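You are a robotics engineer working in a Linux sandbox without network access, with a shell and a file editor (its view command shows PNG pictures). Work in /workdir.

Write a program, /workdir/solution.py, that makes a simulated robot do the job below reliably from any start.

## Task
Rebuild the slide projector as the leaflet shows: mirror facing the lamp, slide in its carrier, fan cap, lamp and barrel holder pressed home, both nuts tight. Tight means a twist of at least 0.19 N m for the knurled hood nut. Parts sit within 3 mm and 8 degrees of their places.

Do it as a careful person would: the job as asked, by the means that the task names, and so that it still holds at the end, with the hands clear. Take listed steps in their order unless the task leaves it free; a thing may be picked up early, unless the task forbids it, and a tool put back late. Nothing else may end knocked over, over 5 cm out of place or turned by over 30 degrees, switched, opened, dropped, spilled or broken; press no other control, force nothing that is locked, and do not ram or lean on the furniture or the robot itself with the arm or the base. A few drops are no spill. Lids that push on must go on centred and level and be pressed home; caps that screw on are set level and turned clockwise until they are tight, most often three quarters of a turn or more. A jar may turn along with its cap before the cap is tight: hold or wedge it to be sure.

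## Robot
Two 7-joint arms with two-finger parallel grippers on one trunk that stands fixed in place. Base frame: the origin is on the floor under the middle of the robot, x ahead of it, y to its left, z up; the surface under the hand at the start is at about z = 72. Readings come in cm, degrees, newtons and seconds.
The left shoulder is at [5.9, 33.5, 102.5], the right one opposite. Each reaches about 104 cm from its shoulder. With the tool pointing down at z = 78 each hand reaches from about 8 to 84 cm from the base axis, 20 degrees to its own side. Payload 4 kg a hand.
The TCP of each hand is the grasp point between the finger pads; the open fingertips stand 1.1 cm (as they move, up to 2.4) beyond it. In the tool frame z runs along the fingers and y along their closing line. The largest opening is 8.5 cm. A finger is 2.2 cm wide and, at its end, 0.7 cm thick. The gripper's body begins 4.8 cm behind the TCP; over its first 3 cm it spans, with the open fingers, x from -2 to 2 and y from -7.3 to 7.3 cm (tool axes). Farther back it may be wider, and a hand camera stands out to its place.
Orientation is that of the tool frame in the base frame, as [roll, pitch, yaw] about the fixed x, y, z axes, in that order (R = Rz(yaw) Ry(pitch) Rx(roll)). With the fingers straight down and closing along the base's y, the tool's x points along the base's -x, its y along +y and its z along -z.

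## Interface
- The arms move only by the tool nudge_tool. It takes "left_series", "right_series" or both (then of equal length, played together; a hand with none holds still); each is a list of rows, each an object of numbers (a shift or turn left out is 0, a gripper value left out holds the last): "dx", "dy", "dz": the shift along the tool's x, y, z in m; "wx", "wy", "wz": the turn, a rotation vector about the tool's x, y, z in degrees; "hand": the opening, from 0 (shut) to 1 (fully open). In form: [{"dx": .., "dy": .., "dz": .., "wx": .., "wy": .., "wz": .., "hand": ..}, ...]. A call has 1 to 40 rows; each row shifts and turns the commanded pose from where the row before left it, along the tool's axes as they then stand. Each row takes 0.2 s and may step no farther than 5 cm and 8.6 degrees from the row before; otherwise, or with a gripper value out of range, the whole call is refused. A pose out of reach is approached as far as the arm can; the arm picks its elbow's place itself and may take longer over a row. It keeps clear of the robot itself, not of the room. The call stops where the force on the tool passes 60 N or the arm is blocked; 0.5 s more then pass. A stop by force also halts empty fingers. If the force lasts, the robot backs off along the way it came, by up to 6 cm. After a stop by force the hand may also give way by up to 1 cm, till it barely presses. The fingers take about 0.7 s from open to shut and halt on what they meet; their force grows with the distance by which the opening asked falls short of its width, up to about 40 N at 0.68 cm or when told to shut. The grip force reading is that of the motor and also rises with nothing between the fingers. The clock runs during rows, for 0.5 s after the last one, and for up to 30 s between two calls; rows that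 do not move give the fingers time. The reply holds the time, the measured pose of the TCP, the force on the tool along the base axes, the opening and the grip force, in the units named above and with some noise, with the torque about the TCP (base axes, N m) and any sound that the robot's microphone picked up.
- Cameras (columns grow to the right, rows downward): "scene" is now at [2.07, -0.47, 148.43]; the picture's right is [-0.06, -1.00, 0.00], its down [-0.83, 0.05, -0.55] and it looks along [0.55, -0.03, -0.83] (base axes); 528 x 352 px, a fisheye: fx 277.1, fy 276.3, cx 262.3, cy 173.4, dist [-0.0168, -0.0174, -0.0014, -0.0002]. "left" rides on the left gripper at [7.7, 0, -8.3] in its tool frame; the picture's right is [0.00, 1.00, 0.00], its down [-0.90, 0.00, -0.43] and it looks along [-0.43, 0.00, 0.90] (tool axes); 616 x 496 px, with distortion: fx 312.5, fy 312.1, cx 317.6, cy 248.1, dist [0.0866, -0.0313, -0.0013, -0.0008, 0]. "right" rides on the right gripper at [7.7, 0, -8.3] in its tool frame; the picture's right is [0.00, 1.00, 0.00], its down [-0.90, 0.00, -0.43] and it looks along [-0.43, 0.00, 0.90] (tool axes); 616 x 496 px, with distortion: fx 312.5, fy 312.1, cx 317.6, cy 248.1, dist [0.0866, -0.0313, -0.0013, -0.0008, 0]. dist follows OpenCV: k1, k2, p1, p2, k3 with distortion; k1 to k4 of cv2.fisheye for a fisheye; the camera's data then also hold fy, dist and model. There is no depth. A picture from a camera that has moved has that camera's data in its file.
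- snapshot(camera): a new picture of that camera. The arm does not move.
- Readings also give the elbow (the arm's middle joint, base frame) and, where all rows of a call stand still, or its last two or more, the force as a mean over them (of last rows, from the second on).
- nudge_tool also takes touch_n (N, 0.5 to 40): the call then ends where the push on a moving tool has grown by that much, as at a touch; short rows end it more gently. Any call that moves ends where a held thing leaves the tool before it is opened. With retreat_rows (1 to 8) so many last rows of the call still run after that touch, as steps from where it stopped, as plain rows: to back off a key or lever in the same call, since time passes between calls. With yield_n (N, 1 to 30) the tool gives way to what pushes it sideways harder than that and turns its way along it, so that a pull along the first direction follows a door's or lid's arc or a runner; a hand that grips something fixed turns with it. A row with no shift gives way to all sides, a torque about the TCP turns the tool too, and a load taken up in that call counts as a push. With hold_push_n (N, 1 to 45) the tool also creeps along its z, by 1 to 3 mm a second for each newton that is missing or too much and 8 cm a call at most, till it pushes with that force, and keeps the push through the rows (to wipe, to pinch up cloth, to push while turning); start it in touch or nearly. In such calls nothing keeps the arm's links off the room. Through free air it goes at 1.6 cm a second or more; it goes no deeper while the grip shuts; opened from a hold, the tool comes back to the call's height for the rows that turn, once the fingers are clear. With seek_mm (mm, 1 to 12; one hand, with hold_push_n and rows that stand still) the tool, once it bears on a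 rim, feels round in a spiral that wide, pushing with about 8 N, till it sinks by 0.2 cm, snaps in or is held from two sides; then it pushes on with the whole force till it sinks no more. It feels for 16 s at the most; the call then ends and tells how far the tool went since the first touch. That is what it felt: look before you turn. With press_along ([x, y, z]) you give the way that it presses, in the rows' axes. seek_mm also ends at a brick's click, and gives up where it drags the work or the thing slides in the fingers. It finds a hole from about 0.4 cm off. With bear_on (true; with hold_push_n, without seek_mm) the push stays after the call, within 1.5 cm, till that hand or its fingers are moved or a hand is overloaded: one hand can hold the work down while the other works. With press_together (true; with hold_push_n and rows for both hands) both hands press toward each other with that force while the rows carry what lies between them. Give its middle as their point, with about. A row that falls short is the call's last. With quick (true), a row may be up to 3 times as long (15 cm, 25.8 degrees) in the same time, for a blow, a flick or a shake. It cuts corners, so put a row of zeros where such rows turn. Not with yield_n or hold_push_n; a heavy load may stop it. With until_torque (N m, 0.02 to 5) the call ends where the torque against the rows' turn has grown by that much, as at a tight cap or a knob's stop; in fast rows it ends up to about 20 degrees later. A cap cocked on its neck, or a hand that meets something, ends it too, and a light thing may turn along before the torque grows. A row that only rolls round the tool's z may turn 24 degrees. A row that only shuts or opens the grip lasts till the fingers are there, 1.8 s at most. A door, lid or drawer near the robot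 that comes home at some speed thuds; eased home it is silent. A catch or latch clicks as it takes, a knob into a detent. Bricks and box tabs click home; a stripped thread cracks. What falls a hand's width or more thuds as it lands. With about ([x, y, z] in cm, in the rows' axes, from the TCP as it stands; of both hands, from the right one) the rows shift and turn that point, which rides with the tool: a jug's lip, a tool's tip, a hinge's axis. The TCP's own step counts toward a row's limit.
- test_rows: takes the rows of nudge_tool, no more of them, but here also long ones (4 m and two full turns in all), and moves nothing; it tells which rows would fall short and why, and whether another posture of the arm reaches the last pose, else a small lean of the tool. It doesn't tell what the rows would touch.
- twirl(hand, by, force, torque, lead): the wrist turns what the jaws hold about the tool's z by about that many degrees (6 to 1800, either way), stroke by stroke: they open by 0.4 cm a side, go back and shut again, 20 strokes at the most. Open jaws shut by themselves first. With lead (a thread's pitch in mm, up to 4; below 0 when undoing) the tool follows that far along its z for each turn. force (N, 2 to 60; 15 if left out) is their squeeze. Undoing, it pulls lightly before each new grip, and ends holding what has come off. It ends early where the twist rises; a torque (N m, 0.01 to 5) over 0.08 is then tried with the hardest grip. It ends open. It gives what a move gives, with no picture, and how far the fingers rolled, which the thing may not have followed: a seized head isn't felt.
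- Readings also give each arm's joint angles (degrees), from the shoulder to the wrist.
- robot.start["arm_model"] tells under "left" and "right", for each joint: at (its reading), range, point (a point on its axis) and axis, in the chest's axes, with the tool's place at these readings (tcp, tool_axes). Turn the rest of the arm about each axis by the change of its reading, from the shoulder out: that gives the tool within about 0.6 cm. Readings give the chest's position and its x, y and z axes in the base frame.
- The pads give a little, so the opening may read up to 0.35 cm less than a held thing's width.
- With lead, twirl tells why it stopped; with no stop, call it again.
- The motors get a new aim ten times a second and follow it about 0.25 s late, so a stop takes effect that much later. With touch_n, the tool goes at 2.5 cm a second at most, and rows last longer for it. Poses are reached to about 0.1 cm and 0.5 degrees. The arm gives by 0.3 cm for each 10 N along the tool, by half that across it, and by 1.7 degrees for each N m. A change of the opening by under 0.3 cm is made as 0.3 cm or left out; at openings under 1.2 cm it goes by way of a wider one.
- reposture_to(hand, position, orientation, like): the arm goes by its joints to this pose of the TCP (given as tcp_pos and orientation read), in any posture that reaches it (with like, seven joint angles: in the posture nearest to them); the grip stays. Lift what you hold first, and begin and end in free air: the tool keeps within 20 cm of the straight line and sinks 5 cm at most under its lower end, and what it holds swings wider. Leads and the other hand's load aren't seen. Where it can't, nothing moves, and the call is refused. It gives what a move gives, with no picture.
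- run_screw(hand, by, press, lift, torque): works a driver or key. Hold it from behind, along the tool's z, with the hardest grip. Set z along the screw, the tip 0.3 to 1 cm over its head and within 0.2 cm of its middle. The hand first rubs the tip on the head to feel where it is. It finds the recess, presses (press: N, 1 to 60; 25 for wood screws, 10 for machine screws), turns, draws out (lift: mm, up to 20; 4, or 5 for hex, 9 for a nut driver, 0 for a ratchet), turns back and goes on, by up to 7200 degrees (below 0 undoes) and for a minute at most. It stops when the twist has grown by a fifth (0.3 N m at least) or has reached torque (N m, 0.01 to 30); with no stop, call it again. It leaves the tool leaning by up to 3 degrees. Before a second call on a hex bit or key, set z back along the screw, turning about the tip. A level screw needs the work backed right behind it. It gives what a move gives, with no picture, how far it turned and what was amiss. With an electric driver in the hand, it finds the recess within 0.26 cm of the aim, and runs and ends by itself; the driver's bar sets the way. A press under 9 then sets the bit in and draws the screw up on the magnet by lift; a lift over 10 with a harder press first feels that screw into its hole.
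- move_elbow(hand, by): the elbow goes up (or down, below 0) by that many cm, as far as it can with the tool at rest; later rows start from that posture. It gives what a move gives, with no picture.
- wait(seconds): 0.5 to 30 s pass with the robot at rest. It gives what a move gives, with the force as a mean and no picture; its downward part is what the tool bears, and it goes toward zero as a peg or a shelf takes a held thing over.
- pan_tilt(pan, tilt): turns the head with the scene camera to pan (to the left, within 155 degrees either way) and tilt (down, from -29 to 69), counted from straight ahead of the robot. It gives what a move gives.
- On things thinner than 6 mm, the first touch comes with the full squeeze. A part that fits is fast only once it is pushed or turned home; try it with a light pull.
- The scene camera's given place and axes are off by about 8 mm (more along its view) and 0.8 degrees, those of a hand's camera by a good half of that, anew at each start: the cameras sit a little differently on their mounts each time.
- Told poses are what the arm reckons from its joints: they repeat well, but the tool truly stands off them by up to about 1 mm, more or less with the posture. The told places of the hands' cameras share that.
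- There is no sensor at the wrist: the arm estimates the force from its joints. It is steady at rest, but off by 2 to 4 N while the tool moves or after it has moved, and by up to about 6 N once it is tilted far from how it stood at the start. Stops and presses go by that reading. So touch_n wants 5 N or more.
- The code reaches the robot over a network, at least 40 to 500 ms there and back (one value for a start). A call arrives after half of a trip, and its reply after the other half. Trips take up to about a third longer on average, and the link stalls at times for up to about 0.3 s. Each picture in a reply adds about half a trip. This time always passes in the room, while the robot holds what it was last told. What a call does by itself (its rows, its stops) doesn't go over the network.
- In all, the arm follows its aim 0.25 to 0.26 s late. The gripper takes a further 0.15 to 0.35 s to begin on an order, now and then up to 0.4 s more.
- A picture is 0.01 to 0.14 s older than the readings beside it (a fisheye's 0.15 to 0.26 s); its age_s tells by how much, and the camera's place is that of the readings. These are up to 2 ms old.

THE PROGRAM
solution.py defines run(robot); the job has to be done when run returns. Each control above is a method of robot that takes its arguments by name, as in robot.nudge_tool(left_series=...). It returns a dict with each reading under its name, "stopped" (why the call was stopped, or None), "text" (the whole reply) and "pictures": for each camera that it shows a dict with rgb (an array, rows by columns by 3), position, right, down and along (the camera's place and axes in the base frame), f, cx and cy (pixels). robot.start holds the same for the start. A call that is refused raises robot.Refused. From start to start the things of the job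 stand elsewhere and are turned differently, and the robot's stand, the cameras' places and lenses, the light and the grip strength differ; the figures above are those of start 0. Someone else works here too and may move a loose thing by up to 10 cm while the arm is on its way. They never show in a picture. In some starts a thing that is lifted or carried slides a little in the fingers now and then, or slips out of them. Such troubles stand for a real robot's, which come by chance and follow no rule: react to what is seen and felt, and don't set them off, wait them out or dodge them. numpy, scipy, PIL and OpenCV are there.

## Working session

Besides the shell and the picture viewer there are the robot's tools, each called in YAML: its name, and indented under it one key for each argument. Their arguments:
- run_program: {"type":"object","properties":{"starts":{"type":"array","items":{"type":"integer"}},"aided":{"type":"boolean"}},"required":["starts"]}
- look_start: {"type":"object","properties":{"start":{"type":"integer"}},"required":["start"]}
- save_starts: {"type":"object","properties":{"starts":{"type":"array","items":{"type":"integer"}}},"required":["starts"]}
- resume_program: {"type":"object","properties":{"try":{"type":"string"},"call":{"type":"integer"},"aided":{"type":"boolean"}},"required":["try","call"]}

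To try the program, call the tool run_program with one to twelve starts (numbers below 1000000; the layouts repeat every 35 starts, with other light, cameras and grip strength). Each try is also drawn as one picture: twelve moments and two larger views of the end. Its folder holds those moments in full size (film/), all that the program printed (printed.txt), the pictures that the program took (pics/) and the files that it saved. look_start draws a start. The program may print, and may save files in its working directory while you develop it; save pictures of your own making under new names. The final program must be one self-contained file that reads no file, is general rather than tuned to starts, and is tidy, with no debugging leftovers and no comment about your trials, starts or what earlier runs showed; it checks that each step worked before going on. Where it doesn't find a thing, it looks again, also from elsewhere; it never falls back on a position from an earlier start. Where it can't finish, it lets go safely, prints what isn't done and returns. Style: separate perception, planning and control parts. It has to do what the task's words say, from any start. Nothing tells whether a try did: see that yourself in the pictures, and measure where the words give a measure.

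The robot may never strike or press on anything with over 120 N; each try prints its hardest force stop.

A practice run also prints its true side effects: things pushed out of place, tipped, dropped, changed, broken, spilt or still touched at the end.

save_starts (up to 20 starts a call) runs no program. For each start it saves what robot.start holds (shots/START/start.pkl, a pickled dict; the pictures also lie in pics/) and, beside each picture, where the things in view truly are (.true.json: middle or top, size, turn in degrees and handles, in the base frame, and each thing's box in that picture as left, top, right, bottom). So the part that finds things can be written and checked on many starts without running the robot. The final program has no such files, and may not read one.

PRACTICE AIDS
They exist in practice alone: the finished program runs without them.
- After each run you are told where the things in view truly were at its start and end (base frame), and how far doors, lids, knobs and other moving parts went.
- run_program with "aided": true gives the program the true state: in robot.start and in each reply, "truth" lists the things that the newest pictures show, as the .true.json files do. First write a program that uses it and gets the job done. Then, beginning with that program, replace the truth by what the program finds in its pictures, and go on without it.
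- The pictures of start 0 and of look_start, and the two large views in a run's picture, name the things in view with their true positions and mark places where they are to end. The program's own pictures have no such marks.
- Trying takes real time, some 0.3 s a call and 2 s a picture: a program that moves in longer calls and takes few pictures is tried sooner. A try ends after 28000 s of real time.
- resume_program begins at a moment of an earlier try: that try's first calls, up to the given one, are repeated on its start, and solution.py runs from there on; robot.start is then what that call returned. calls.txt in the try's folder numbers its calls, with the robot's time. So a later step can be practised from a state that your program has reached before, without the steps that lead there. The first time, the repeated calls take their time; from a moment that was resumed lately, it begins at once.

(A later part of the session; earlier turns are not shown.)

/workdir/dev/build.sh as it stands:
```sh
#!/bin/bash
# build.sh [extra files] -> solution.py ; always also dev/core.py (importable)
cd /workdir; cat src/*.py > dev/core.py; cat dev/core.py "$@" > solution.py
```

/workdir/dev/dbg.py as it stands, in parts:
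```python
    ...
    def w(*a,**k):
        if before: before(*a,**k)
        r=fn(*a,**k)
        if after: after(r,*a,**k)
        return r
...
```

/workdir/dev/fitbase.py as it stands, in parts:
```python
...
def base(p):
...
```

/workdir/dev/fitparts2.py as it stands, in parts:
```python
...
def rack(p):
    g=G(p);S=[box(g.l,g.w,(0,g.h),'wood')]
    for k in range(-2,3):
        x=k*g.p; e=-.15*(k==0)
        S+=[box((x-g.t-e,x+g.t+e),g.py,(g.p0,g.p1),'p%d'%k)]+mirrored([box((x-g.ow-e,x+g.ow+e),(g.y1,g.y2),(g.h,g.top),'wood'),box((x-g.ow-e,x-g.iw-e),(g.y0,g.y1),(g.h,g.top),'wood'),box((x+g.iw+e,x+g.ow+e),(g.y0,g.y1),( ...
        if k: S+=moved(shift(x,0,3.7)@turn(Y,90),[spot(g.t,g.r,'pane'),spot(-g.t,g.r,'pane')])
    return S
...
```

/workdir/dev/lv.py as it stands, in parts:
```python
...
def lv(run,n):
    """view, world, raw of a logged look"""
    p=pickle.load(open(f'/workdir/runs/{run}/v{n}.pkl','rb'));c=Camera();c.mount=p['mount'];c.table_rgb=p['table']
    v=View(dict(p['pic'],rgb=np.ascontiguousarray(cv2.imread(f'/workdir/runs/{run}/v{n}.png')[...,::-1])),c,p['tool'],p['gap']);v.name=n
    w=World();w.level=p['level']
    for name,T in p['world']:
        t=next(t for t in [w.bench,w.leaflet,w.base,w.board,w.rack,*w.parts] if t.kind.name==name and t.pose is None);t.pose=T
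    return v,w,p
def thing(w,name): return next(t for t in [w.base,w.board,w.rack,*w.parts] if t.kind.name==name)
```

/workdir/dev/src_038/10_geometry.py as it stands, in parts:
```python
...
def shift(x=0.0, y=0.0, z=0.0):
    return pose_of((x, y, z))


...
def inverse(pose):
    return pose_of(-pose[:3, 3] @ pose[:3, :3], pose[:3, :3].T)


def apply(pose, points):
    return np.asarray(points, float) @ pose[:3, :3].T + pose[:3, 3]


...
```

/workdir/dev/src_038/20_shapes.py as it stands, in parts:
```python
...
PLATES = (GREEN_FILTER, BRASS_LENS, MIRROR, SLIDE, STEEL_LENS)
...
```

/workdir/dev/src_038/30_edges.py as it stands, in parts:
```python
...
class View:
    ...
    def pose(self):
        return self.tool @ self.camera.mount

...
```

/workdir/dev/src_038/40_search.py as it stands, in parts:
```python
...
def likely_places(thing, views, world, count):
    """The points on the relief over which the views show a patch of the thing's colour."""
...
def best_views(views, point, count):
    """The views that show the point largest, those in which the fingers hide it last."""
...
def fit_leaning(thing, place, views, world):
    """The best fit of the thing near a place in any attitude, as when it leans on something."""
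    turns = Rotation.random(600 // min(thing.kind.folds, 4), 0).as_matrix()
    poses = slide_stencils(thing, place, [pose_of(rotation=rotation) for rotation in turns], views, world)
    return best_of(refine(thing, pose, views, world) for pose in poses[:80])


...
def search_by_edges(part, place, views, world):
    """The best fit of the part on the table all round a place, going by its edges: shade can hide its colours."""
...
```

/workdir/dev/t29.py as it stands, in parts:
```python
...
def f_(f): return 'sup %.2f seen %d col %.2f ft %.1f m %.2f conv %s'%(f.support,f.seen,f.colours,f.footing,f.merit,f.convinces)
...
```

```bash
cd /workdir && cat dev/t29.py; echo ----; cat dev/t31.py; echo ----; cat dev/lv.py; echo ---; cat dev/ed.py; ls runs/038_start4 | head -100 | tr '\n' ' '; sed -n 1,127p src/35_colours.py; grep -n "class Fit" -A45 src/30_edges.py
```

```text
from lv import *
import re
def f_(f): return 'sup %.2f seen %d col %.2f ft %.1f m %.2f conv %s'%(f.support,f.seen,f.colours,f.footing,f.merit,f.convinces)
def edge_field(view):
    grey = view.tone.mean(2)
    slope = cv2.Sobel(grey, -1, 1, 0, scale=1 / 8) + 1j * cv2.Sobel(grey, -1, 0, 1, scale=1 / 8)
    field = slope ** 2 / (abs(slope) ** 2 + 16)
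    return cv2.GaussianBlur(np.float32(np.dstack([field.real, field.imag])), (0, 0), 2.5)
def old_search(thing, place, views, world, R=11, N=40):
    shape=thing.kind.shape
    ground = np.dstack([BENCH_GRID, relief(world, [thing])])
    ground = ground[(np.linalg.norm(BENCH_GRID - place[:2], axis=2) < R) & (ground[..., 2] < world.level+0.1)]
    place=np.r_[place[:2],world.level]
    fields=[edge_field(v) for v in views];found=[]
    for rotation in resting_turns(thing.kind):
        pose=lying_at(thing.kind,rotation,place);score=0
        for view,field in zip(views,fields):
            c=Contour(view,shape,pose,[]);k=len(c.points)//40+1
            if not len(c.points): continue
            pts=apply(pose,c.points[::k]);along=unit(view.project(pts+0.01*c.tangents[::k]@pose[:3,:3].T)-view.project(pts))@(1,1j)
            px=view.project(pts+(ground-place)[:,None])
            val=sample(field,px)@(1,1j)
            score=score+(-(val*np.conj(along**2)).real*view.inside(px)).mean(1)
        if np.ndim(score): found.append((score.max(),shift(*(ground[score.argmax()]-place))@pose))
    found.sort(key=lambda e:-e[0])
    fits=[refine(thing,p,views,world) for s,p in found[:N]]
    b=max(range(len(fits)),key=lambda k:(fits[k].convinces,fits[k].merit))
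    return fits[b],b
if __name__=='__main__':
  for pre in sys.argv[1:]:
    for f in sorted(glob.glob(f'/workdir/runs/{pre}*/log.txt')):
        run=f.split('/')[-2];L=open(f).read().split('\n')
        for i,l in enumerate(L):
            m=re.search(r'MISCHIEF drop (.*) \[',l)
            if not m: continue
            name=m.group(1);r=next((x for x in L[i:] if 'refine [' in x),None);loc=next((x for x in L[i:] if 'located '+name in x),None)
            ns=[int(x) for x in re.search(r'refine \[(.*?)\]',r).group(1).split(',') if x.strip()]
            if len(ns)<2: continue
            V=[lv(run,n)[0] for n in ns];w=lv(run,ns[1])[1];t=[q for q in w.parts if q.kind.name==name and q.pose is not None]
            t=min(t,key=lambda q:np.linalg.norm(V[0].project(q.middle)-V[0].centre))
            for q in w.parts:
                if q.pose is not None and q is not t and (abs(apply(inverse(w.base.pose),q.middle)[:2])<(15,5.6)).all(): q.carrier=w.base
            t0=time.time();fit,b=search_by_edges(t,t.middle,V,w),0
            print(run,name,ns,'guess',t.middle.round(1),'|',f_(fit),b,fit.pose[:3,3].round(1),'%.0fs'%(time.time()-t0),'| then',loc and loc.split(']')[0]+' '+' '.join(loc.split('[')[2].split()[:3]),flush=True)
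----
from lv import *
ims=[]
for n in (186,189):
    v,w,p=lv('038_start28',n);t=thing(w,'lamp');ims.append(overlay(v,[(t.kind.shape,t.pose)],scale=1))
for n in (188,191):
    v,w,p=lv('038_start7',n);t=thing(w,'lamp');ims.append(overlay(v,[(t.kind.shape,t.pose)],scale=1))
sheet(ims,2)
----
from sv import *
KN={k.name:k for k in (BENCH,LEAFLET,BASE,BOARD,RACK,HOOD,*PLATES,WHEEL,CARRIER,HOLDER,LAMP,BARREL,CAP,NUT)}
def lv(run,n):
    """view, world, raw of a logged look"""
    p=pickle.load(open(f'/workdir/runs/{run}/v{n}.pkl','rb'));c=Camera();c.mount=p['mount'];c.table_rgb=p['table']
    v=View(dict(p['pic'],rgb=np.ascontiguousarray(cv2.imread(f'/workdir/runs/{run}/v{n}.png')[...,::-1])),c,p['tool'],p['gap']);v.name=n
    w=World();w.level=p['level']
    for name,T in p['world']:
        t=next(t for t in [w.bench,w.leaflet,w.base,w.board,w.rack,*w.parts] if t.kind.name==name and t.pose is None);t.pose=T
    return v,w,p
def thing(w,name): return next(t for t in [w.base,w.board,w.rack,*w.parts] if t.kind.name==name)
---
def sub(f,a,b,n=1):
    f=f if '/' in f else __import__('glob').glob('/workdir/src/'+f+'*')[0]
    s=open(f).read(); assert a in s,(f,a); open(f,'w').write(s.replace(a,b,n))
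def between(f,a,b,new):
    f=f if '/' in f else __import__('glob').glob('/workdir/src/'+f+'*')[0]
    s=open(f).read();i=s.index(a);j=s.index(b,i) if b else len(s);open(f,'w').write(s[:i]+new+s[j:])
calls.txt film film.png log.txt pics printed.txt solution.py state103.pkl state110.pkl state156.pkl state163.pkl state205.pkl state212.pkl state236.pkl state283.pkl state364.pkl state442.pkl state45.pkl state520.pkl state561.pkl state642.pkl state681.pkl state72.pkl state768.pkl v10.pkl v10.png v107.pkl v107.png v110.pkl v110.png v114.pkl v114.png v117.pkl v117.png v120.pkl v120.png v123.pkl v123.png v126.pkl v126.png v13.pkl v13.png v133.pkl v133.png v138.pkl v138.png v141.pkl v141.png v160.pkl v160.png v163.pkl v163.png v168.pkl v168.png v17.pkl v17.png v171.pkl v171.png v175.pkl v175.png v182.pkl v182.png v187.pkl v187.png v190.pkl v190.png v20.pkl v20.png v209.pkl v209.png v212.pkl v212.png v216.pkl v216.png v219.pkl v219.png v222.pkl v222.png v229.pkl v229.png v23.pkl v23.png v240.pkl v240.png v243.pkl v243.png v246.pkl v246.png v249.pkl v249.png v252.pkl v252.png v255.pkl v255.png v259.pkl v259.png v26.pkl v26.png v262.pkl v262.png 

# ======================================================================================
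# Perception: colours
# ======================================================================================

# Brightness, its spread, red over green and blue over green: logarithms, against the table top.
TINTS = {"table": (-0.03, 0.36, 0.0, 0.0), "wood": (0.25, 0.5, 0.28, -0.3), "brass": (0.3, 0.4, 0.29, -0.7),
         "orange": (0.25, 0.45, 0.68, -0.79), "red": (0.0, 0.45, 1.15, -0.19), "green": (-0.15, 0.45, -0.4, -0.46),
         "teal": (0.0, 0.4, -0.18, -0.05), "blue": (-0.1, 0.5, -0.12, 0.3), "white": (0.68, 0.25, 0.09, -0.09),
         "steel": (0.3, 0.38, 0.1, -0.08), "glass": (0.41, 0.2, 0.09, -0.1), "grey": (-0.5, 0.42, 0.01, 0.05),
         "black": (-0.8, 0.45, 0.06, 0.0), "hole": (-1.5, 0.5, 0.04, 0.02), "chimney": (-0.7, 0.6, 0.02, 0.0)}
LABELS = {colour: k + 1 for k, colour in enumerate(TINTS)}
NEUTRAL = np.array([0.05, -0.02])
STRAY = 25          # the likelihood of a pixel that shows none of these


def tints(rgb, table_rgb):
    """Brightness and hue; the hue is freed of the warmer light that fills the shade."""
    logs = np.log(rgb / np.float32(table_rgb) + np.float32(0.08))
    brightness = np.maximum(np.maximum(logs[..., 0], logs[..., 1]), logs[..., 2])
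    return brightness, logs[..., ::2] - logs[..., 1:2] + (brightness[..., None] - 0.08) * np.float32([0.06, -0.09])


def likelihood(brightness, hue, colour):
    """How well pixels suit a colour; glare and shade mostly change its saturation."""
    level, spread, *centre = TINTS[colour]
    saturation = np.linalg.norm(centre - NEUTRAL)
    along = unit(centre - NEUTRAL + 1e-3)
    widths = (0.03 + 0.25 * saturation, 0.025 + 0.07 * saturation) if colour != "table" else (0.022, 0.017)
    misfit = ((hue - np.float32(centre)) @ np.float32(np.c_[along, along[::-1] * (1, -1)] / widths)) ** 2
    misfit = misfit[..., 0] + misfit[..., 1] + ((brightness - level) / spread) ** 2
    return (1 + misfit / 7) ** -5 / float(spread * widths[0] * widths[1])


def learn_table_colour(views):
    """The commonest hue in the views of one camera is that of the table top."""
    rgb = np.vstack([view.soft[:int(0.6 * view.size[1]):4, ::4].reshape(-1, 3) for view in views])
    rgb = rgb[(rgb.min(1) > 45) & (rgb.max(1) < 190)]
    hue = np.log(rgb[:, ::2] / rgb[:, 1:2])
    counts, reds, blues = np.histogram2d(*hue.T, bins=80, range=[(-0.4, 0.4)] * 2)
    red, blue = np.unravel_index(cv2.GaussianBlur(counts, (0, 0), 1.2).argmax(), counts.shape)
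    near = np.linalg.norm(hue - (reds[red] + 0.005, blues[blue] + 0.005), axis=1) < 0.035
    views[0].camera.table_rgb = np.median(rgb[near], 0)


class Window:
    """A square pinhole cut-out of a view, weighed against what the known things put there."""

    def __init__(self, view, world, without, target, field_of_view, half):
        along = unit(target - view.eye)
        right = unit(np.cross(view.pose[:3, 1], along))
        self.pose = pose_of(view.eye, np.column_stack([right, np.cross(along, right), along]))
        self.half, self.focal = half, half / field_of_view
        columns, rows = np.meshgrid(*[np.arange(-half, half + 1) / self.focal] * 2)
        pixels = view.project(apply(self.pose, np.dstack([columns, rows, np.ones_like(rows)])))
        self.tints = tints(sample(view.soft, pixels), view.camera.table_rgb)

        blind = self.canvas()
        self.paint(blind, gripper(view.gap, with_camera=False).solids, view.tool)
        for thing in (world.bench, world.leaflet):
            if thing.pose is not None and thing not in without:
                self.paint(blind, thing.kind.shape.solids, thing.pose)
        self.visible = view.inside(pixels) & (cv2.dilate(blind, None) == 0)
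        known = self.canvas()
        if world.leaflet in world.known(without):
            self.paint(known, LEAFLET_MARGIN, world.leaflet.pose, LABELS)
        solids = [(solid, thing.pose) for thing in world.known(without) if self.shows(thing)
                  for solid in thing.kind.shape.solids]
        for solid, pose in sorted(solids, key=lambda entry: apply(entry[1], entry[0].points)[:, 2].max()):
            self.paint(known, [solid], pose, LABELS)
        self.bare = self.visible & (cv2.dilate(known, None, iterations=2) == 0)
        self.backdrop = likelihood(*self.tints, "table") + sum(
            likelihood(*self.tints, colour) * cv2.dilate(np.uint8(known == label), None)
            for colour, label in LABELS.items() if label in known)
        self.evidence = lru_cache(maxsize=None)(self.weigh)

    def canvas(self, half=None):
        return np.zeros((2 * (half or self.half) + 1,) * 2, np.uint8)

    def shows(self, thing):
        x, y, z = apply(inverse(self.pose), thing.middle)
        return np.hypot(x, y) < 1.42 * z * self.half / self.focal + 1.5 * thing.kind.shape.radius

    def project(self, points):
        """Pixels, counted from the middle of the window."""
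        local = apply(inverse(self.pose), points)
        return local[..., :2] / np.maximum(local[..., 2:], 1) * self.focal

    def paint(self, canvas, solids, pose, labels=None):
        """Fill in the solids, one after the other, cut off 1 cm before the camera."""
        to_camera = inverse(self.pose) @ pose
        for solid in solids:
            points = apply(to_camera, solid.points)
            near = points[:, 2] < 1
            if near.any():
                ahead, run = points[~near, None], points[near] - points[~near, None]
                points = np.vstack([ahead[:, 0], (ahead + run * (1 - ahead[..., 2:]) / run[..., 2:]).reshape(-1, 3)])
            if len(points):
                pixels = np.int32(16 * (points[:, :2] / points[:, 2:] * self.focal + len(canvas) // 2))
                label = labels.get(solid.colour, 0) if labels else 1
                cv2.fillConvexPoly(canvas, cv2.convexHull(pixels), label, shift=4)

    def weigh(self, colour):
        """From 1, where only this colour explains a pixel, to -1, where only the backdrop does."""
        suits = likelihood(*self.tints, colour)
        return np.float32((suits - self.backdrop) / (suits + self.backdrop + STRAY) * self.visible)

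    @cached_property
    def edges(self):
        """The edges on the bare table, blurred; their directions are doubled, as complex numbers in two layers."""
        slope = cv2.Sobel(self.tints[0], -1, 0, 1) - 1j * cv2.Sobel(self.tints[0], -1, 1, 0)
        field = slope ** 2 / (abs(slope) ** 2 + 0.1) * self.bare
        return cv2.GaussianBlur(np.float32(np.dstack([field.real, field.imag])), (0, 0), 2.5)

    def edge_agreement(self, points, tangents, shifts):
        """For each shift, how well the edge samples so shifted lie along edges on the bare table."""
        along = unit(self.project(points + 0.01 * tangents) - self.project(points)) @ (1, 1j)
        found = sample(self.edges, self.project(points + shifts[:, None]) + self.half) @ (1, 1j)
        return (found / along ** 2).real.mean(1)

    def stencils(self, shape, pose, half=None):
        """For each colour of the posed shape, the pixels that show it."""
        heights = (shape.centres @ pose[2, :3]).round(2)
        canvas = self.canvas(half)
        self.paint(canvas, [shape.solids[k] for k in heights.argsort(kind="stable")], pose, LABELS)
        return {colour: np.float32(canvas == label) for colour, label in LABELS.items() if colour in shape.colours}
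152:class Fit:
153-    """A thing's pose and how well the pictures bear it out."""
154-    pose: np.ndarray = None
155-    support: float = 0.0    # the share of the expected edges that the pictures show
156-    seen: float = 0.0       # the length of the expected edges, in pixels
157-    colours: float = 0.0    # how well the pictures' colours agree, from -1 to 1
158-    footing: float = 1.0    # how well a thing can rest in that pose, from 0 to 1
159-
160-    @property
161-    def merit(self):
162-        return self.support * self.seen / (self.seen + 60) * np.clip(0.5 + self.colours, 0, 1.1) * self.footing
163-
164-    @property
165-    def convinces(self):
166-        """Whether it is good enough by itself; clear edges make up for colours that are lost in the shade."""
167-        if self.support > 0.68 and self.seen > 250 and self.footing > 0.9:
168-            return self.colours > -0.1 - 0.35 * min(self.seen / 1000, 1)
169-        return self.merit > SURE and self.support > 0.48
170-
171-    @property
172-    def suggests(self):
173-        """Whether it is worth a closer look, for a thing that may well be just there."""
174-        return self.support > 0.43 and self.seen > 60 and self.colours > -0.35
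175-
176-    @property
177-    def confirms(self):
178-        """Whether close views show the thing that was expected just there, and not its empty seat."""
179-        return self.suggests and self.support + self.colours > 0.42
180-
181-
182-def fit_edges(shape, pose, views, spread, reaches, others=(), expected=None):
183-    """Move a shape till its edges lie on those of the views.
184-
185-    The spread tells how far it may be from the expected pose: six numbers, or rows of six
186-    for as many ways to be off. The reaches are the search widths in pixels, one for each round.
187-    """
188-    to_middle, ways = shift(*shape.middle), np.diag(spread) if np.ndim(spread) == 1 else spread
189-    centred, prior = pose @ to_middle, np.linalg.inv(ways.T @ ways)
190-    anchor = centred if expected is None else expected @ to_middle
191-    outlined, support, seen = None, 0.0, 0.0
192-    for reach in reaches:
193-        if outlined is None or np.any(np.greater(apart(outlined, pose), (0.6, 3))):
194-            contours = [Contour(view, shape, pose, [view.fingers, *view.load, *others]) for view in views]
195-            contours, outlined = [contour for contour in contours if len(contour.points) > 3], pose
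196-        if not contours:
197-            return Fit(pose)
```

```bash
cd /workdir && grep -n "MISCHIEF\|search\|edges\|SETBACK\|near\|leaning" runs/038_start4/log.txt | sed -n '18,70p' | cut -c1-170; echo; grep -n "MISCHIEF\|search\|edges\|SETBACK\|leaning" runs/038_start7/log.txt | sed -n '16,60p' | cut -c1-170; ls runs/038_start7/v*.png | sed 's/.*\/v//;s/.png//' | sort -n | tr '\n' ' '; cat runs/038_start7/printed.txt | head; ls runs/038_start7
```

```text
75:[81 201]   near sup 0.61 seen 2168 col 0.44 ft 1.0 m 0.56 [61.97 10.08 78.   -0.73 -0.17  0.62]
113:[117 256]   near sup 0.00 seen 0 col 0.00 ft 1.0 m 0.00 None
114:[117 256]   near sup 0.67 seen 336 col 0.79 ft 1.0 m 0.63 [  81.4     3.71   73.21 -179.29   -0.49   -2.33]
115:[117 256]  search fan cap sup 0.67 seen 336 col 0.79 ft 1.0 m 0.63 [  81.4     3.71   73.21 -179.29   -0.49   -2.33]
116:[117 256]   edges fan cap sup 0.67 seen 333 col 0.80 ft 1.0 m 0.63 [  81.4     3.71   73.22 -179.23   -0.     -2.36]
120:[123 274]   near sup 0.64 seen 311 col 0.88 ft 1.0 m 0.59 [81.48  3.79 71.98 -1.29 -1.85 -0.01]
124:[123 274]   near sup 0.73 seen 1034 col 0.59 ft 1.0 m 0.75 [ 72.41   9.21  73.85  35.09  79.88 -41.98]
177:[171 360]   near sup 0.68 seen 1017 col 0.66 ft 1.0 m 0.71 [ 69.32  -6.76  73.19 -67.39  73.64  64.94]
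248:[232 470] MISCHIEF drop mirror [-0.3  1.1 15.1]
251:[234 474] !! SETBACK the mirror is not in the fingers
260:[243 489]   near sup 0.00 seen 0 col 0.00 ft 1.0 m 0.00 None
261:[243 489]   leaning mirror sup 0.00 seen 0 col 0.00 ft 1.0 m 0.00
263:[243 489]   near sup 0.54 seen 87 col 0.28 ft 1.0 m 0.25 [ 58.22 -31.59  74.39  -0.19   0.34 -11.18]
264:[243 489]   near sup 0.00 seen 0 col 0.00 ft 1.0 m 0.00 None
265:[243 489]   near sup 0.00 seen 0 col 0.00 ft 1.0 m 0.00 None
266:[243 489]   near sup 0.00 seen 0 col 0.00 ft 1.0 m 0.00 None
267:[243 489]  search mirror sup 0.54 seen 87 col 0.28 ft 1.0 m 0.25 [ 58.22 -31.59  74.39  -0.19   0.34 -11.18]
268:[243 489]   edges mirror sup 0.25 seen 773 col -0.79 ft 1.0 m 0.00 [  70.72   10.74   74.34   10.72   -0.39 -164.39]
279:[268 529]  search mirror sup 0.42 seen 707 col 0.57 ft 1.0 m 0.40 [ 58.82 -35.46  74.94  -6.99  -3.16 -89.63]
286:[277 551]   near sup 0.27 seen 833 col 0.53 ft 1.0 m 0.26 [ 58.75 -36.6   74.27   2.43  -2.14 -96.21]
287:[277 551]   leaning mirror sup 0.49 seen 1006 col 0.51 ft 1.0 m 0.46
291:[277 551]   near sup 0.70 seen 1406 col 0.35 ft 1.0 m 0.57 [ 59.67 -31.17  72.08  -0.1   -0.5  152.08]
299:[282 567] !! SETBACK the mirror is no longer where it was
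310:[293 587]   near sup 0.17 seen 1212 col 0.48 ft 1.0 m 0.16 [ 61.54 -37.45  71.93  55.28 -75.83  55.05]
311:[293 587]   leaning mirror sup 0.37 seen 604 col 0.26 ft 0.9 m 0.22
313:[293 587]   near sup 0.18 seen 1248 col 0.49 ft 1.0 m 0.17 [ 61.59 -37.36  72.55  54.11 -69.46  61.77]
314:[293 587]   near sup 0.00 seen 0 col 0.00 ft 1.0 m 0.00 None
315:[293 587]   near sup 0.00 seen 0 col 0.00 ft 1.0 m 0.00 None
316:[293 587]   near sup 0.00 seen 0 col 0.00 ft 0.8 m 0.00 [ 74.03 -24.06  74.43   0.     0.   -60.  ]
317:[293 587]  search mirror sup 0.18 seen 1248 col 0.49 ft 1.0 m 0.17 [ 61.59 -37.36  72.55  54.11 -69.46  61.77]
318:[293 587]   edges mirror sup 0.42 seen 609 col -0.37 ft 1.0 m 0.05 [ 60.2  -30.74  74.26  -0.01  -0.94 148.7 ]
330:[319 633]  search mirror sup 0.20 seen 247 col 0.53 ft 1.0 m 0.16 [  96.86  -19.83   72.25 -118.99   18.68  113.36]
333:[320 640]   near sup 0.00 seen 0 col 0.00 ft 1.0 m 0.00 None
335:[320 640]  search mirror sup 0.00 seen 0 col 0.00 ft 1.0 m 0.00 None
350:[357 692]  search mirror sup 0.36 seen 248 col 0.27 ft 1.0 m 0.22 [94.84 25.85 74.57 -8.22  8.55 90.18]
354:[363 705]   near sup 0.41 seen 587 col 0.33 ft 0.9 m 0.29 [98.52 27.57 71.98 -3.7  90.24 -3.47]
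355:[363 705]   leaning mirror sup 0.33 seen 574 col 0.37 ft 1.0 m 0.26
357:[363 705]   near sup 0.41 seen 585 col 0.33 ft 0.9 m 0.28 [98.54 27.56 71.95 -3.65 90.24 -3.43]
358:[363 705]   near sup 0.00 seen 0 col 0.00 ft 1.0 m 0.00 None
359:[363 705]  search mirror sup 0.41 seen 585 col 0.33 ft 0.9 m 0.28 [98.54 27.56 71.95 -3.65 90.24 -3.43]
360:[363 705] !! SETBACK the mirror is not to be found
374:[389 746]  search mirror sup 0.34 seen 643 col 0.59 ft 1.0 m 0.34 [ 59.19 -37.07  72.33 -71.23  73.26  67.25]
380:[397 764]   near sup 0.31 seen 737 col 0.43 ft 1.0 m 0.26 [  60.23  -37.01   72.27  121.69  -10.17 -122.66]
381:[397 764]   leaning mirror sup 0.43 seen 665 col 0.52 ft 1.0 m 0.40
383:[397 764]   near sup 0.32 seen 721 col 0.47 ft 1.0 m 0.28 [ 59.94 -37.06  72.27  62.49  70.87 -74.11]
384:[397 764]   near sup 0.00 seen 0 col 0.00 ft 1.0 m 0.00 None
385:[397 764]  search mirror sup 0.32 seen 721 col 0.47 ft 1.0 m 0.28 [ 59.94 -37.06  72.27  62.49  70.87 -74.11]
386:[397 764]   edges mirror sup 0.33 seen 1041 col -0.27 ft 1.0 m 0.07 [ 60.61 -31.37  74.66  -1.65   2.67 -17.75]
401:[434 825]  search mirror sup 0.22 seen 365 col 0.50 ft 1.0 m 0.19 [ 94.51 -21.    74.26  -4.03   2.22  -5.18]
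406:[441 842]   near sup 0.18 seen 591 col 0.65 ft 1.0 m 0.17 [ 98.54 -19.5   71.92  -0.43  89.55  -0.3 ]
407:[441 842]   leaning mirror sup 0.32 seen 615 col 0.61 ft 1.0 m 0.31
409:[441 842]   near sup 0.26 seen 585 col 0.58 ft 1.0 m 0.25 [ 99.92 -19.54  72.14 -70.88  68.32  66.36]
410:[441 842]   near sup 0.12 seen 321 col 0.44 ft 1.0 m 0.10 [ 99.78 -44.78  72.35   1.89  89.08  -1.41]

189:[180 427] MISCHIEF drop lamp [ 3.4 -6.9 10.6]
192:[182 431] !! SETBACK the lamp is not in the fingers
203:[191 447]  search lamp sup 0.63 seen 5 col -0.21 ft 1.0 m 0.02 [ 65.21 -25.5   75.48 -99.1  -57.47 110.4 ]
204:[191 447]   edges lamp sup 0.40 seen 264 col -0.91 ft 0.2 m 0.00 [ 49.54  -1.48  73.49 -85.29 -35.21 -34.92]
214:[216 494]  search lamp sup 0.00 seen 0 col 0.00 ft 1.0 m 0.00 None
228:[253 553]  search lamp sup 0.00 seen 0 col 0.00 ft 1.0 m 0.00 None
229:[253 553] !! SETBACK the lamp is not to be found
242:[279 596]  search lamp sup 0.00 seen 0 col 0.00 ft 1.0 m 0.00 None
256:[316 655]  search lamp sup 0.00 seen 0 col 0.00 ft 1.0 m 0.00 None
257:[316 655] !! SETBACK the lamp is not to be found
270:[342 698]  search lamp sup 0.00 seen 0 col 0.00 ft 1.0 m 0.00 None
284:[379 758]  search lamp sup 0.00 seen 0 col 0.00 ft 1.0 m 0.00 None
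285:[379 758] !! SETBACK the lamp is not to be found
298:[405 801]  search lamp sup 0.00 seen 0 col 0.00 ft 1.0 m 0.00 None
312:[442 861]  search lamp sup 0.00 seen 0 col 0.00 ft 1.0 m 0.00 None
313:[442 861] !! SETBACK the lamp is not to be found
326:[468 903]  search lamp sup 0.00 seen 0 col 0.00 ft 1.0 m 0.00 None
340:[505 964]  search lamp sup 0.00 seen 0 col 0.00 ft 1.0 m 0.00 None
341:[505 964] !! SETBACK the lamp is not to be found
354:[531 1005]  search lamp sup 0.00 seen 0 col 0.00 ft 1.0 m 0.00 None
368:[568 1065]  search lamp sup 0.00 seen 0 col 0.00 ft 1.0 m 0.00 None
369:[568 1065] !! SETBACK the lamp is not to be found
382:[594 1108]  search lamp sup 0.00 seen 0 col 0.00 ft 1.0 m 0.00 None
396:[631 1168]  search lamp sup 0.00 seen 0 col 0.00 ft 1.0 m 0.00 None
397:[631 1168] !! SETBACK the lamp is not to be found
410:[657 1210]  search lamp sup 0.00 seen 0 col 0.00 ft 1.0 m 0.00 None
424:[694 1270]  search lamp sup 0.00 seen 0 col 0.00 ft 1.0 m 0.00 None
425:[694 1270] !! SETBACK the lamp is not to be found
438:[720 1312]  search lamp sup 0.00 seen 0 col 0.00 ft 1.0 m 0.00 None
452:[757 1371]  search lamp sup 0.00 seen 0 col 0.00 ft 1.0 m 0.00 None
453:[757 1371] !! SETBACK the lamp is not to be found
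4 7 10 13 17 20 23 26 29 32 35 39 42 45 50 53 58 65 69 72 82 85 89 92 95 102 114 119 124 131 135 138 155 158 163 166 170 177 188 191 194 197 200 203 207 210 213 216 219 222 225 228 231 234 238 241 244 247 250 253 257 260 263 266 270 273 276 279 282 285 288 291 294 297 301 304 307 310 313 316 320 323 326 329 333 336 339 342 345 348 351 354 357 360 364 367 370 373 376 379 383 386 389 392 396 399 402 405 408 411 414 417 420 423 427 430 433 436 439 442 446 449 452 455 459 462 465 468 471 474 477 480 483 486 490 493 496 499 502 505 509 512 515 518 522 525 528 531 534 537 540 543 546 549 553 556 559 562 565 568 572 575 578 581 585 588 591 594 597 600 603 606 609 612 616 619 622 625 628 631 635 638 641 644 648 651 654 657 660 663 666 669 672 675 679 682 685 688 691 694 698 701 704 707 711 714 717 720 723 726 729 732 735 738 742 745 748 751 754 757 Setback: the fan cap is not in the fingers.
Setback: the lamp is not in the fingers.
Setback: the lamp is not to be found.
Setback: the lamp is not to be found.
Setback: the lamp is not to be found.
Setback: the lamp is not to be found.
Setback: the lamp is not to be found.
Setback: the lamp is not to be found.
Setback: the lamp is not to be found.
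Setback: the lamp is not to be found.
calls.txt
film
film.png
log.txt
pics
printed.txt
solution.py
state109.pkl
state151.pkl
state158.pkl
state184.pkl
state254.pkl
state317.pkl
state380.pkl
state443.pkl
state45.pkl
state506.pkl
state569.pkl
state632.pkl
state695.pkl
state77.pkl
state85.pkl
v10.pkl
v10.png
v102.pkl
v102.png
v114.pkl
v114.png
v119.pkl
v119.png
v124.pkl
v124.png
v13.pkl
v13.png
v131.pkl
v131.png
v135.pkl
v135.png
v138.pkl
v138.png
v155.pkl
v155.png
v158.pkl
v158.png
v163.pkl
v163.png
v166.pkl
v166.png
v17.pkl
v17.png
v170.pkl
v170.png
v177.pkl
v177.png
v188.pkl
v188.png
v191.pkl
v191.png
v194.pkl
v194.png
v197.pkl
v197.png
v20.pkl
v20.png
v200.pkl
v200.png
v203.pkl
v203.png
v207.pkl
v207.png
v210.pkl
v210.png
v213.pkl
v213.png
v216.pkl
v216.png
v219.pkl
v219.png
v222.pkl
v222.png
v225.pkl
v225.png
v228.pkl
v228.png
v23.pkl
v23.png
v231.pkl
v231.png
v234.pkl
v234.png
v238.pkl
v238.png
v241.pkl
v241.png
v244.pkl
v244.png
v247.pkl
v247.png
v250.pkl
v250.png
v253.pkl
v253.png
v257.pkl
v257.png
v26.pkl
v26.png
v260.pkl
v260.png
v263.pkl
v263.png
v266.pkl
v266.png
v270.pkl
v270.png
v273.pkl
v273.png
v276.pkl
v276.png
v279.pkl
v279.png
v282.pkl
v282.png
v285.pkl
v285.png
v288.pkl
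v288.png
v29.pkl
v29.png
v291.pkl
v291.png
v294.pkl
v294.png
v297.pkl
v297.png
v301.pkl
v301.png
v304.pkl
v304.png
v307.pkl
v307.png
v310.pkl
v310.png
v313.pkl
v313.png
v316.pkl
v316.png
v32.pkl
v32.png
v320.pkl
v320.png
v323.pkl
v323.png
v326.pkl
v326.png
v329.pkl
v329.png
v333.pkl
v333.png
v336.pkl
v336.png
v339.pkl
v339.png
v342.pkl
v342.png
v345.pkl
v345.png
v348.pkl
v348.png
v35.pkl
v35.png
v351.pkl
v351.png
v354.pkl
v354.png
v357.pkl
v357.png
v360.pkl
v360.png
v364.pkl
v364.png
v367.pkl
v367.png
v370.pkl
v370.png
v373.pkl
v373.png
v376.pkl
v376.png
v379.pkl
v379.png
v383.pkl
v383.png
v386.pkl
v386.png
v389.pkl
v389.png
v39.pkl
v39.png
v392.pkl
v392.png
v396.pkl
v396.png
v399.pkl
v399.png
v4.pkl
v4.png
v402.pkl
v402.png
v405.pkl
v405.png
v408.pkl
v408.png
v411.pkl
v411.png
v414.pkl
v414.png
v417.pkl
v417.png
v42.pkl
v42.png
v420.pkl
v420.png
v423.pkl
v423.png
v427.pkl
v427.png
v430.pkl
v430.png
v433.pkl
v433.png
v436.pkl
v436.png
v439.pkl
v439.png
v442.pkl
v442.png
v446.pkl
v446.png
v449.pkl
v449.png
v45.pkl
v45.png
v452.pkl
v452.png
v455.pkl
v455.png
v459.pkl
v459.png
v462.pkl
v462.png
v465.pkl
v465.png
v468.pkl
v468.png
v471.pkl
v471.png
v474.pkl
v474.png
v477.pkl
v477.png
v480.pkl
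v480.png
v483.pkl
v483.png
v486.pkl
v486.png
v490.pkl
v490.png
v493.pkl
v493.png
v496.pkl
v496.png
v499.pkl
v499.png
v50.pkl
v50.png
v502.pkl
v502.png
v505.pkl
v505.png
v509.pkl
v509.png
v512.pkl
v512.png
v515.pkl
v515.png
v518.pkl
v518.png
v522.pkl
v522.png
v525.pkl
v525.png
v528.pkl
v528.png
v53.pkl
v53.png
v531.pkl
v531.png
v534.pkl
v534.png
v537.pkl
v537.png
v540.pkl
v540.png
v543.pkl
v543.png
v546.pkl
v546.png
v549.pkl
v549.png
v553.pkl
v553.png
v556.pkl
v556.png
v559.pkl
v559.png
v562.pkl
v562.png
v565.pkl
v565.png
v568.pkl
v568.png
v572.pkl
v572.png
v575.pkl
v575.png
v578.pkl
v578.png
v58.pkl
v58.png
v581.pkl
v581.png
v585.pkl
v585.png
v588.pkl
v588.png
v591.pkl
v591.png
v594.pkl
v594.png
v597.pkl
v597.png
v600.pkl
v600.png
v603.pkl
v603.png
v606.pkl
v606.png
v609.pkl
v609.png
v612.pkl
v612.png
v616.pkl
v616.png
v619.pkl
v619.png
v622.pkl
v622.png
v625.pkl
v625.png
v628.pkl
v628.png
v631.pkl
v631.png
v635.pkl
v635.png
v638.pkl
v638.png
v641.pkl
v641.png
v644.pkl
v644.png
v648.pkl
v648.png
v65.pkl
v65.png
v651.pkl
v651.png
v654.pkl
v654.png
v657.pkl
v657.png
v660.pkl
v660.png
v663.pkl
v663.png
v666.pkl
v666.png
v669.pkl
v669.png
v672.pkl
v672.png
v675.pkl
v675.png
v679.pkl
v679.png
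v682.pkl
v682.png
v685.pkl
v685.png
v688.pkl
v688.png
v69.pkl
v69.png
v691.pkl
v691.png
v694.pkl
v694.png
v698.pkl
v698.png
v7.pkl
v7.png
v701.pkl
v701.png
v704.pkl
v704.png
v707.pkl
v707.png
v711.pkl
v711.png
v714.pkl
v714.png
v717.pkl
v717.png
v72.pkl
v72.png
v720.pkl
v720.png
v723.pkl
v723.png
v726.pkl
v726.png
v729.pkl
v729.png
v732.pkl
v732.png
v735.pkl
v735.png
v738.pkl
v738.png
v742.pkl
v742.png
v745.pkl
v745.png
v748.pkl
v748.png
v751.pkl
v751.png
v754.pkl
v754.png
v757.pkl
v757.png
v82.pkl
v82.png
v85.pkl
v85.png
v89.pkl
v89.png
v92.pkl
v92.png
v95.pkl
v95.png
```

```bash
cd /workdir/dev && ./build.sh dev/dbg.py && cat > t32.py <<'E'
from lv import *
from t29 import f_
def comb(run,ns,name):
    V=[lv(run,n)[0] for n in ns];w=lv(run,ns[-1])[1];t=thing(w,name);t.pose=None
    for q in w.parts:
        if q.pose is not None and (abs(apply(inverse(w.base.pose),q.middle)[:2])<(15,5.6)).all(): q.carrier=w.base
        if q.pose is not None and q.kind in PLATES and (abs(apply(inverse(w.rack.pose),q.middle)[:2])<(8,3)).all(): q.carrier=w.rack
    for x,y in product((38,60,82),(-44,-22,0,22,44)):
        p=np.array([x,y,w.level]);t0=time.time()
        t.pose=shift(*p)
        f=search_by_edges(t,p,best_views(V,p,3),w)
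        print(x,y,f_(f),None if f.pose is None else f.pose[:3,3].round(1),'%.0fs'%(time.time()-t0),flush=True)
comb('038_start4',[246,249,252,255,259,262,265,268],'mirror')
E
python3 t32.py
```

```text
38 -44 sup 0.17 seen 368 col -0.87 ft 1.0 m 0.00 conv False [ 48.2 -40.5  72.2] 2s
38 -22 sup 0.07 seen 317 col -0.94 ft 1.0 m 0.00 conv False [ 31.7 -29.5  74.5] 3s
38 0 sup 0.71 seen 442 col -0.09 ft 1.0 m 0.26 conv True [42.1  9.8 74.6] 3s
38 22 sup 0.30 seen 702 col -0.38 ft 1.0 m 0.03 conv False [42.  10.4 74.5] 3s
38 44 sup 0.21 seen 26 col -0.39 ft 1.0 m 0.01 conv False [33.2 54.2 74.4] 2s
60 -44 sup 0.38 seen 659 col 0.25 ft 1.0 m 0.26 conv False [ 55.6 -35.   74.4] 3s
60 -22 sup 0.31 seen 370 col -0.18 ft 1.0 m 0.08 conv False [ 59.  -29.9  74.2] 3s
60 0 sup 0.68 seen 205 col -0.41 ft 0.9 m 0.04 conv False [55.4  3.5 72.2] 3s
60 22 sup 0.63 seen 295 col -0.70 ft 0.9 m 0.00 conv False [55.5 19.2 72. ] 3s
60 44 sup 0.31 seen 317 col -0.92 ft 1.0 m 0.00 conv False [66.2 40.4 74.5] 3s
82 -44 sup 0.19 seen 351 col -0.35 ft 1.0 m 0.02 conv False [ 87.  -38.   74.1] 2s
82 -22 sup 0.31 seen 571 col -0.73 ft 1.0 m 0.00 conv False [ 80.5 -17.4  74.3] 3s
82 0 sup 0.30 seen 159 col -0.26 ft 0.9 m 0.05 conv False [75.   7.5 72.2] 3s
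82 22 sup 0.50 seen 253 col -0.88 ft 0.8 m 0.00 conv False [74.6 20.9 74.7] 3s
82 44 sup 0.98 seen 73 col -0.75 ft 0.9 m 0.00 conv False [74.6 40.  74.4] 1s
```

```bash
cd /workdir && cat src/45_world.py; sed -n 1,30p src/00_head.py; grep -n "SURE\b.*=\|FAINT.*=" src/*.py
```

```text
# ======================================================================================
# Perception: what is believed about the bench
# ======================================================================================

@dataclass(eq=False)
class Thing:
    """One thing on the bench; it has no pose while it is unseen or in a hand."""
    kind: Kind
    pose: np.ndarray = None
    carrier: object = None      # the base or the rack, if it sits in one of them
    fast: bool = False          # it has been pressed home or screwed tight
    doubted: bool = False       # the latest look did not show it at its pose
    rescues: int = 0            # how often it was tried to get it out of a tight spot

    @property
    def middle(self):
        return apply(self.pose, self.kind.shape.middle)


class World:
    """The table's height and all the things on it."""

    def __init__(self):
        self.level = 72.0
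        self.bench, self.leaflet, self.base, self.board, self.rack = map(Thing, (BENCH, LEAFLET, BASE, BOARD, RACK))
        self.parts = [Thing(kind) for kind in (HOOD, *PLATES, WHEEL, CARRIER, HOLDER, LAMP, BARREL, CAP, NUT, NUT)]
        self.balked = []        # the tool's poses at setbacks; others are preferred from then on

    def known(self, without=()):
        return [thing for thing in (self.leaflet, self.base, self.board, self.rack, *self.parts)
                if thing.pose is not None and thing not in without]

    def loose(self):
        return [part for part in self.parts if part.carrier is None]

    def neighbours(self, part, reach):
        """The other loose parts within reach of this one, the nearest first."""
        points = apply(part.pose, part.kind.shape.cloud)
        gaps = {other: other.kind.shape.gap_to(apply(inverse(other.pose), points), reach)
                for other in self.known([part]) if other in self.loose()}
        return sorted((other for other in gaps if gaps[other] < reach), key=gaps.get)

    def screens(self, without=()):
        """The known things, as they hide others."""
        return [(thing.kind.shape, thing.pose, -0.03) for thing in self.known(without)]

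    def move(self, thing, pose):
        """Note a thing's new pose, and that of the parts that sit in it."""
        for part in self.known():
            if part.carrier is thing:
                part.pose = pose @ inverse(thing.pose) @ part.pose
        thing.pose = pose
"""Rebuild the slide projector in the order of its leaflet.

The file has five parts:
  geometry    poses, convex solids and the shapes of the parts, the base and the gripper
  perception  finds those shapes in the hand cameras' pictures and fits their poses
  planning    arm kinematics, clearances and the choice of hand, grasp and way
  control     moves the arms, picks parts up and seats them
  job         the leaflet's steps, each checked before the next begins

Lengths are in cm, angles in degrees, forces in newtons; poses are 4 x 4 matrices.
"""
from copy import copy
from dataclasses import dataclass
from functools import cached_property, lru_cache
from itertools import chain, product

import cv2
import numpy as np
from scipy.ndimage import gaussian_filter1d
from scipy.optimize import linear_sum_assignment
from scipy.spatial import ConvexHull
from scipy.spatial.transform import Rotation

src/30_edges.py:148:FAINT, LIKELY, SURE = 0.15, 0.3, 0.4        # merits: worth a look if there is no better, worth a look, believed
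```

```bash
cd /workdir && grep -n "MISCHIEF\|search\|edges\|SETBACK\|leaning\|near\|refine" runs/038_start28/log.txt | awk -F'[][ ]' '$2>=170' | sed -n '1,32p' | cut -c1-150
```

```text
184:[178 343] MISCHIEF drop lamp [-6.2  2.2 12.1]
187:[180 345] !! SETBACK the lamp is not in the fingers
195:[189 362]   refine [186, 189] sup 0.25 seen 731 col -0.72 ft 1.0 m 0.00 [ 0.03 -0.21 -0.06 -5.66 -4.92  1.06]
196:[189 362]   near sup 0.00 seen 0 col 0.00 ft 1.0 m 0.00 None
197:[189 362]   leaning lamp sup 0.00 seen 0 col 0.00 ft 1.0 m 0.00
198:[189 362]   near sup 0.00 seen 0 col 0.00 ft 1.0 m 0.00 None
199:[189 362]   near sup 0.00 seen 0 col 0.00 ft 1.0 m 0.00 None
200:[189 362]   near sup 0.55 seen 86 col 0.11 ft 1.0 m 0.20 [ 60.92   7.73  79.61 -98.19   7.03  61.99]
201:[189 362]   near sup 0.56 seen 51 col 0.14 ft 1.0 m 0.16 [ 59.75  10.68  77.15 -85.51 -37.27  37.25]
202:[189 362]  search lamp sup 0.55 seen 86 col 0.11 ft 1.0 m 0.20 [ 60.92   7.73  79.61 -98.19   7.03  61.99]
203:[189 362]   edges lamp sup 0.26 seen 405 col -0.38 ft 0.2 m 0.01 [  54.7    -3.24   73.78 -114.57  -48.93   89.5 ]
213:[214 402]  search lamp sup 0.00 seen 0 col 0.00 ft 1.0 m 0.00 None
227:[251 448]  search lamp sup 0.34 seen 426 col 0.25 ft 0.2 m 0.04 [  57.56   -5.67   74.47 -102.26  -36.84   96.06]
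228:[251 448] !! SETBACK the lamp is not to be found
241:[277 482]  search lamp sup 0.37 seen 332 col 0.17 ft 0.2 m 0.04 [  58.02   -4.31   74.51  123.38    0.56 -130.6 ]
255:[314 529]  search lamp sup 0.36 seen 508 col 0.26 ft 0.2 m 0.04 [ 57.38  -6.14  74.7  -98.55 -26.77  92.5 ]
256:[314 529] !! SETBACK the lamp is not to be found
269:[340 563]  search lamp sup 0.43 seen 126 col 0.09 ft 0.0 m 0.00 [ 88.07   0.88  73.83 -82.28 -51.34  48.6 ]
283:[377 610]  search lamp sup 0.33 seen 517 col 0.30 ft 0.2 m 0.04 [ 57.5   -6.01  74.87 -74.77 -60.43  59.78]
284:[377 610] !! SETBACK the lamp is not to be found
297:[403 644]  search lamp sup 0.38 seen 340 col 0.18 ft 0.2 m 0.04 [  58.07   -4.46   74.65 -125.15    0.78  128.64]
311:[440 692]  search lamp sup 0.33 seen 421 col 0.23 ft 0.2 m 0.04 [  57.62   -5.5    74.54 -127.28    3.92  123.69]
312:[440 692] !! SETBACK the lamp is not to be found
325:[466 725]  search lamp sup 0.36 seen 363 col 0.15 ft 0.2 m 0.04 [  58.04   -4.67   74.75 -100.22  -37.76   98.95]
339:[503 773]  search lamp sup 0.35 seen 516 col 0.28 ft 0.2 m 0.04 [  57.55   -6.16   74.77 -104.12  -29.35   89.73]
340:[503 773] !! SETBACK the lamp is not to be found
353:[529 806]  search lamp sup 0.41 seen 416 col 0.16 ft 0.2 m 0.04 [ 58.08  -4.38  74.87 -69.97 -69.03  68.21]
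367:[566 854]  search lamp sup 0.35 seen 500 col 0.25 ft 0.2 m 0.04 [ 57.61  -5.61  74.47 -38.62 -83.66  30.98]
368:[566 854] !! SETBACK the lamp is not to be found
381:[592 888]  search lamp sup 0.36 seen 345 col 0.19 ft 0.2 m 0.04 [  58.04   -4.39   74.69 -125.08    0.13  129.08]
395:[629 938]  search lamp sup 0.34 seen 504 col 0.25 ft 0.2 m 0.04 [ 57.67  -5.47  74.63 -37.93 -85.28  32.67]
396:[629 938] !! SETBACK the lamp is not to be found
```

```bash
cd /workdir/dev && cat > t33.py <<'E'
from lv import *
from t29 import f_
def test(run,a,b,name):
    ns=sorted(n for n in (int(f.split('/v')[-1][:-4]) for f in glob.glob(f'/workdir/runs/{run}/v*.pkl')) if a<n<=b)
    V=[lv(run,n)[0] for n in ns];w=lv(run,ns[-1])[1];t=thing(w,name);t.pose=None
    for q in w.parts:
        if q.pose is not None and (abs(apply(inverse(w.base.pose),q.middle)[:2])<(15,5.6)).all(): q.carrier=w.base
        if q.pose is not None and q.kind in PLATES and (abs(apply(inverse(w.rack.pose),q.middle)[:2])<(8,3)).all(): q.carrier=w.rack
    print(ns)
    for p in likely_places(t,V,w,4):
        t0=time.time();f=fit_leaning(t,p,best_views(V,p,3),w)
        print(p.round(1),f_(f),None if f.pose is None else apply(f.pose,t.kind.shape.middle).round(1),'%.0fs'%(time.time()-t0),flush=True)
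test('038_start28',185,189,'lamp');test('038_start28',189,214,'lamp');test('038_start28',214,251,'lamp');test('038_start28',251,277,'lamp')
E
python3 t33.py
```

```text
[186, 189]
[52.5 -5.5 72. ] sup 0.34 seen 583 col -0.02 ft 0.9 m 0.13 conv False [55.1 -5.3 75.8] 3s
[49.5 -3.5 72. ] sup 0.00 seen 0 col 0.00 ft 1.0 m 0.00 conv False None 1s
[59.5 13.  78.3] sup 0.40 seen 147 col 0.43 ft 1.0 m 0.26 conv False [59.7 14.9 80.6] 2s
[58.5 16.  75.9] sup 0.44 seen 121 col 0.47 ft 1.0 m 0.28 conv False [56.7 18.6 78.3] 2s
[192, 195, 198, 201, 205, 208, 211, 214]
[58.  18.  73.2] sup 0.00 seen 0 col 0.00 ft 1.0 m 0.00 conv False None 2s
[51.5 -4.  72. ] sup 0.35 seen 737 col 0.12 ft 0.9 m 0.17 conv False [54.3 -4.7 76.2] 3s
[217, 220, 223, 226, 229, 232, 236, 239, 242, 245, 248, 251]
[57.5 16.5 78.1] sup 0.00 seen 0 col 0.00 ft 1.0 m 0.00 conv False None 2s
[53. -5. 72.] sup 0.70 seen 849 col 0.44 ft 1.0 m 0.61 conv True [55.6 -4.9 77.2] 9s
[255, 258, 261, 264, 268, 271, 274, 277]
[58.  18.  73.2] sup 0.00 seen 0 col 0.00 ft 1.0 m 0.00 conv False None 2s
[53.5 -4.  72. ] sup 0.47 seen 793 col 0.33 ft 0.8 m 0.28 conv False [55.1 -4.8 76.7] 7s
```

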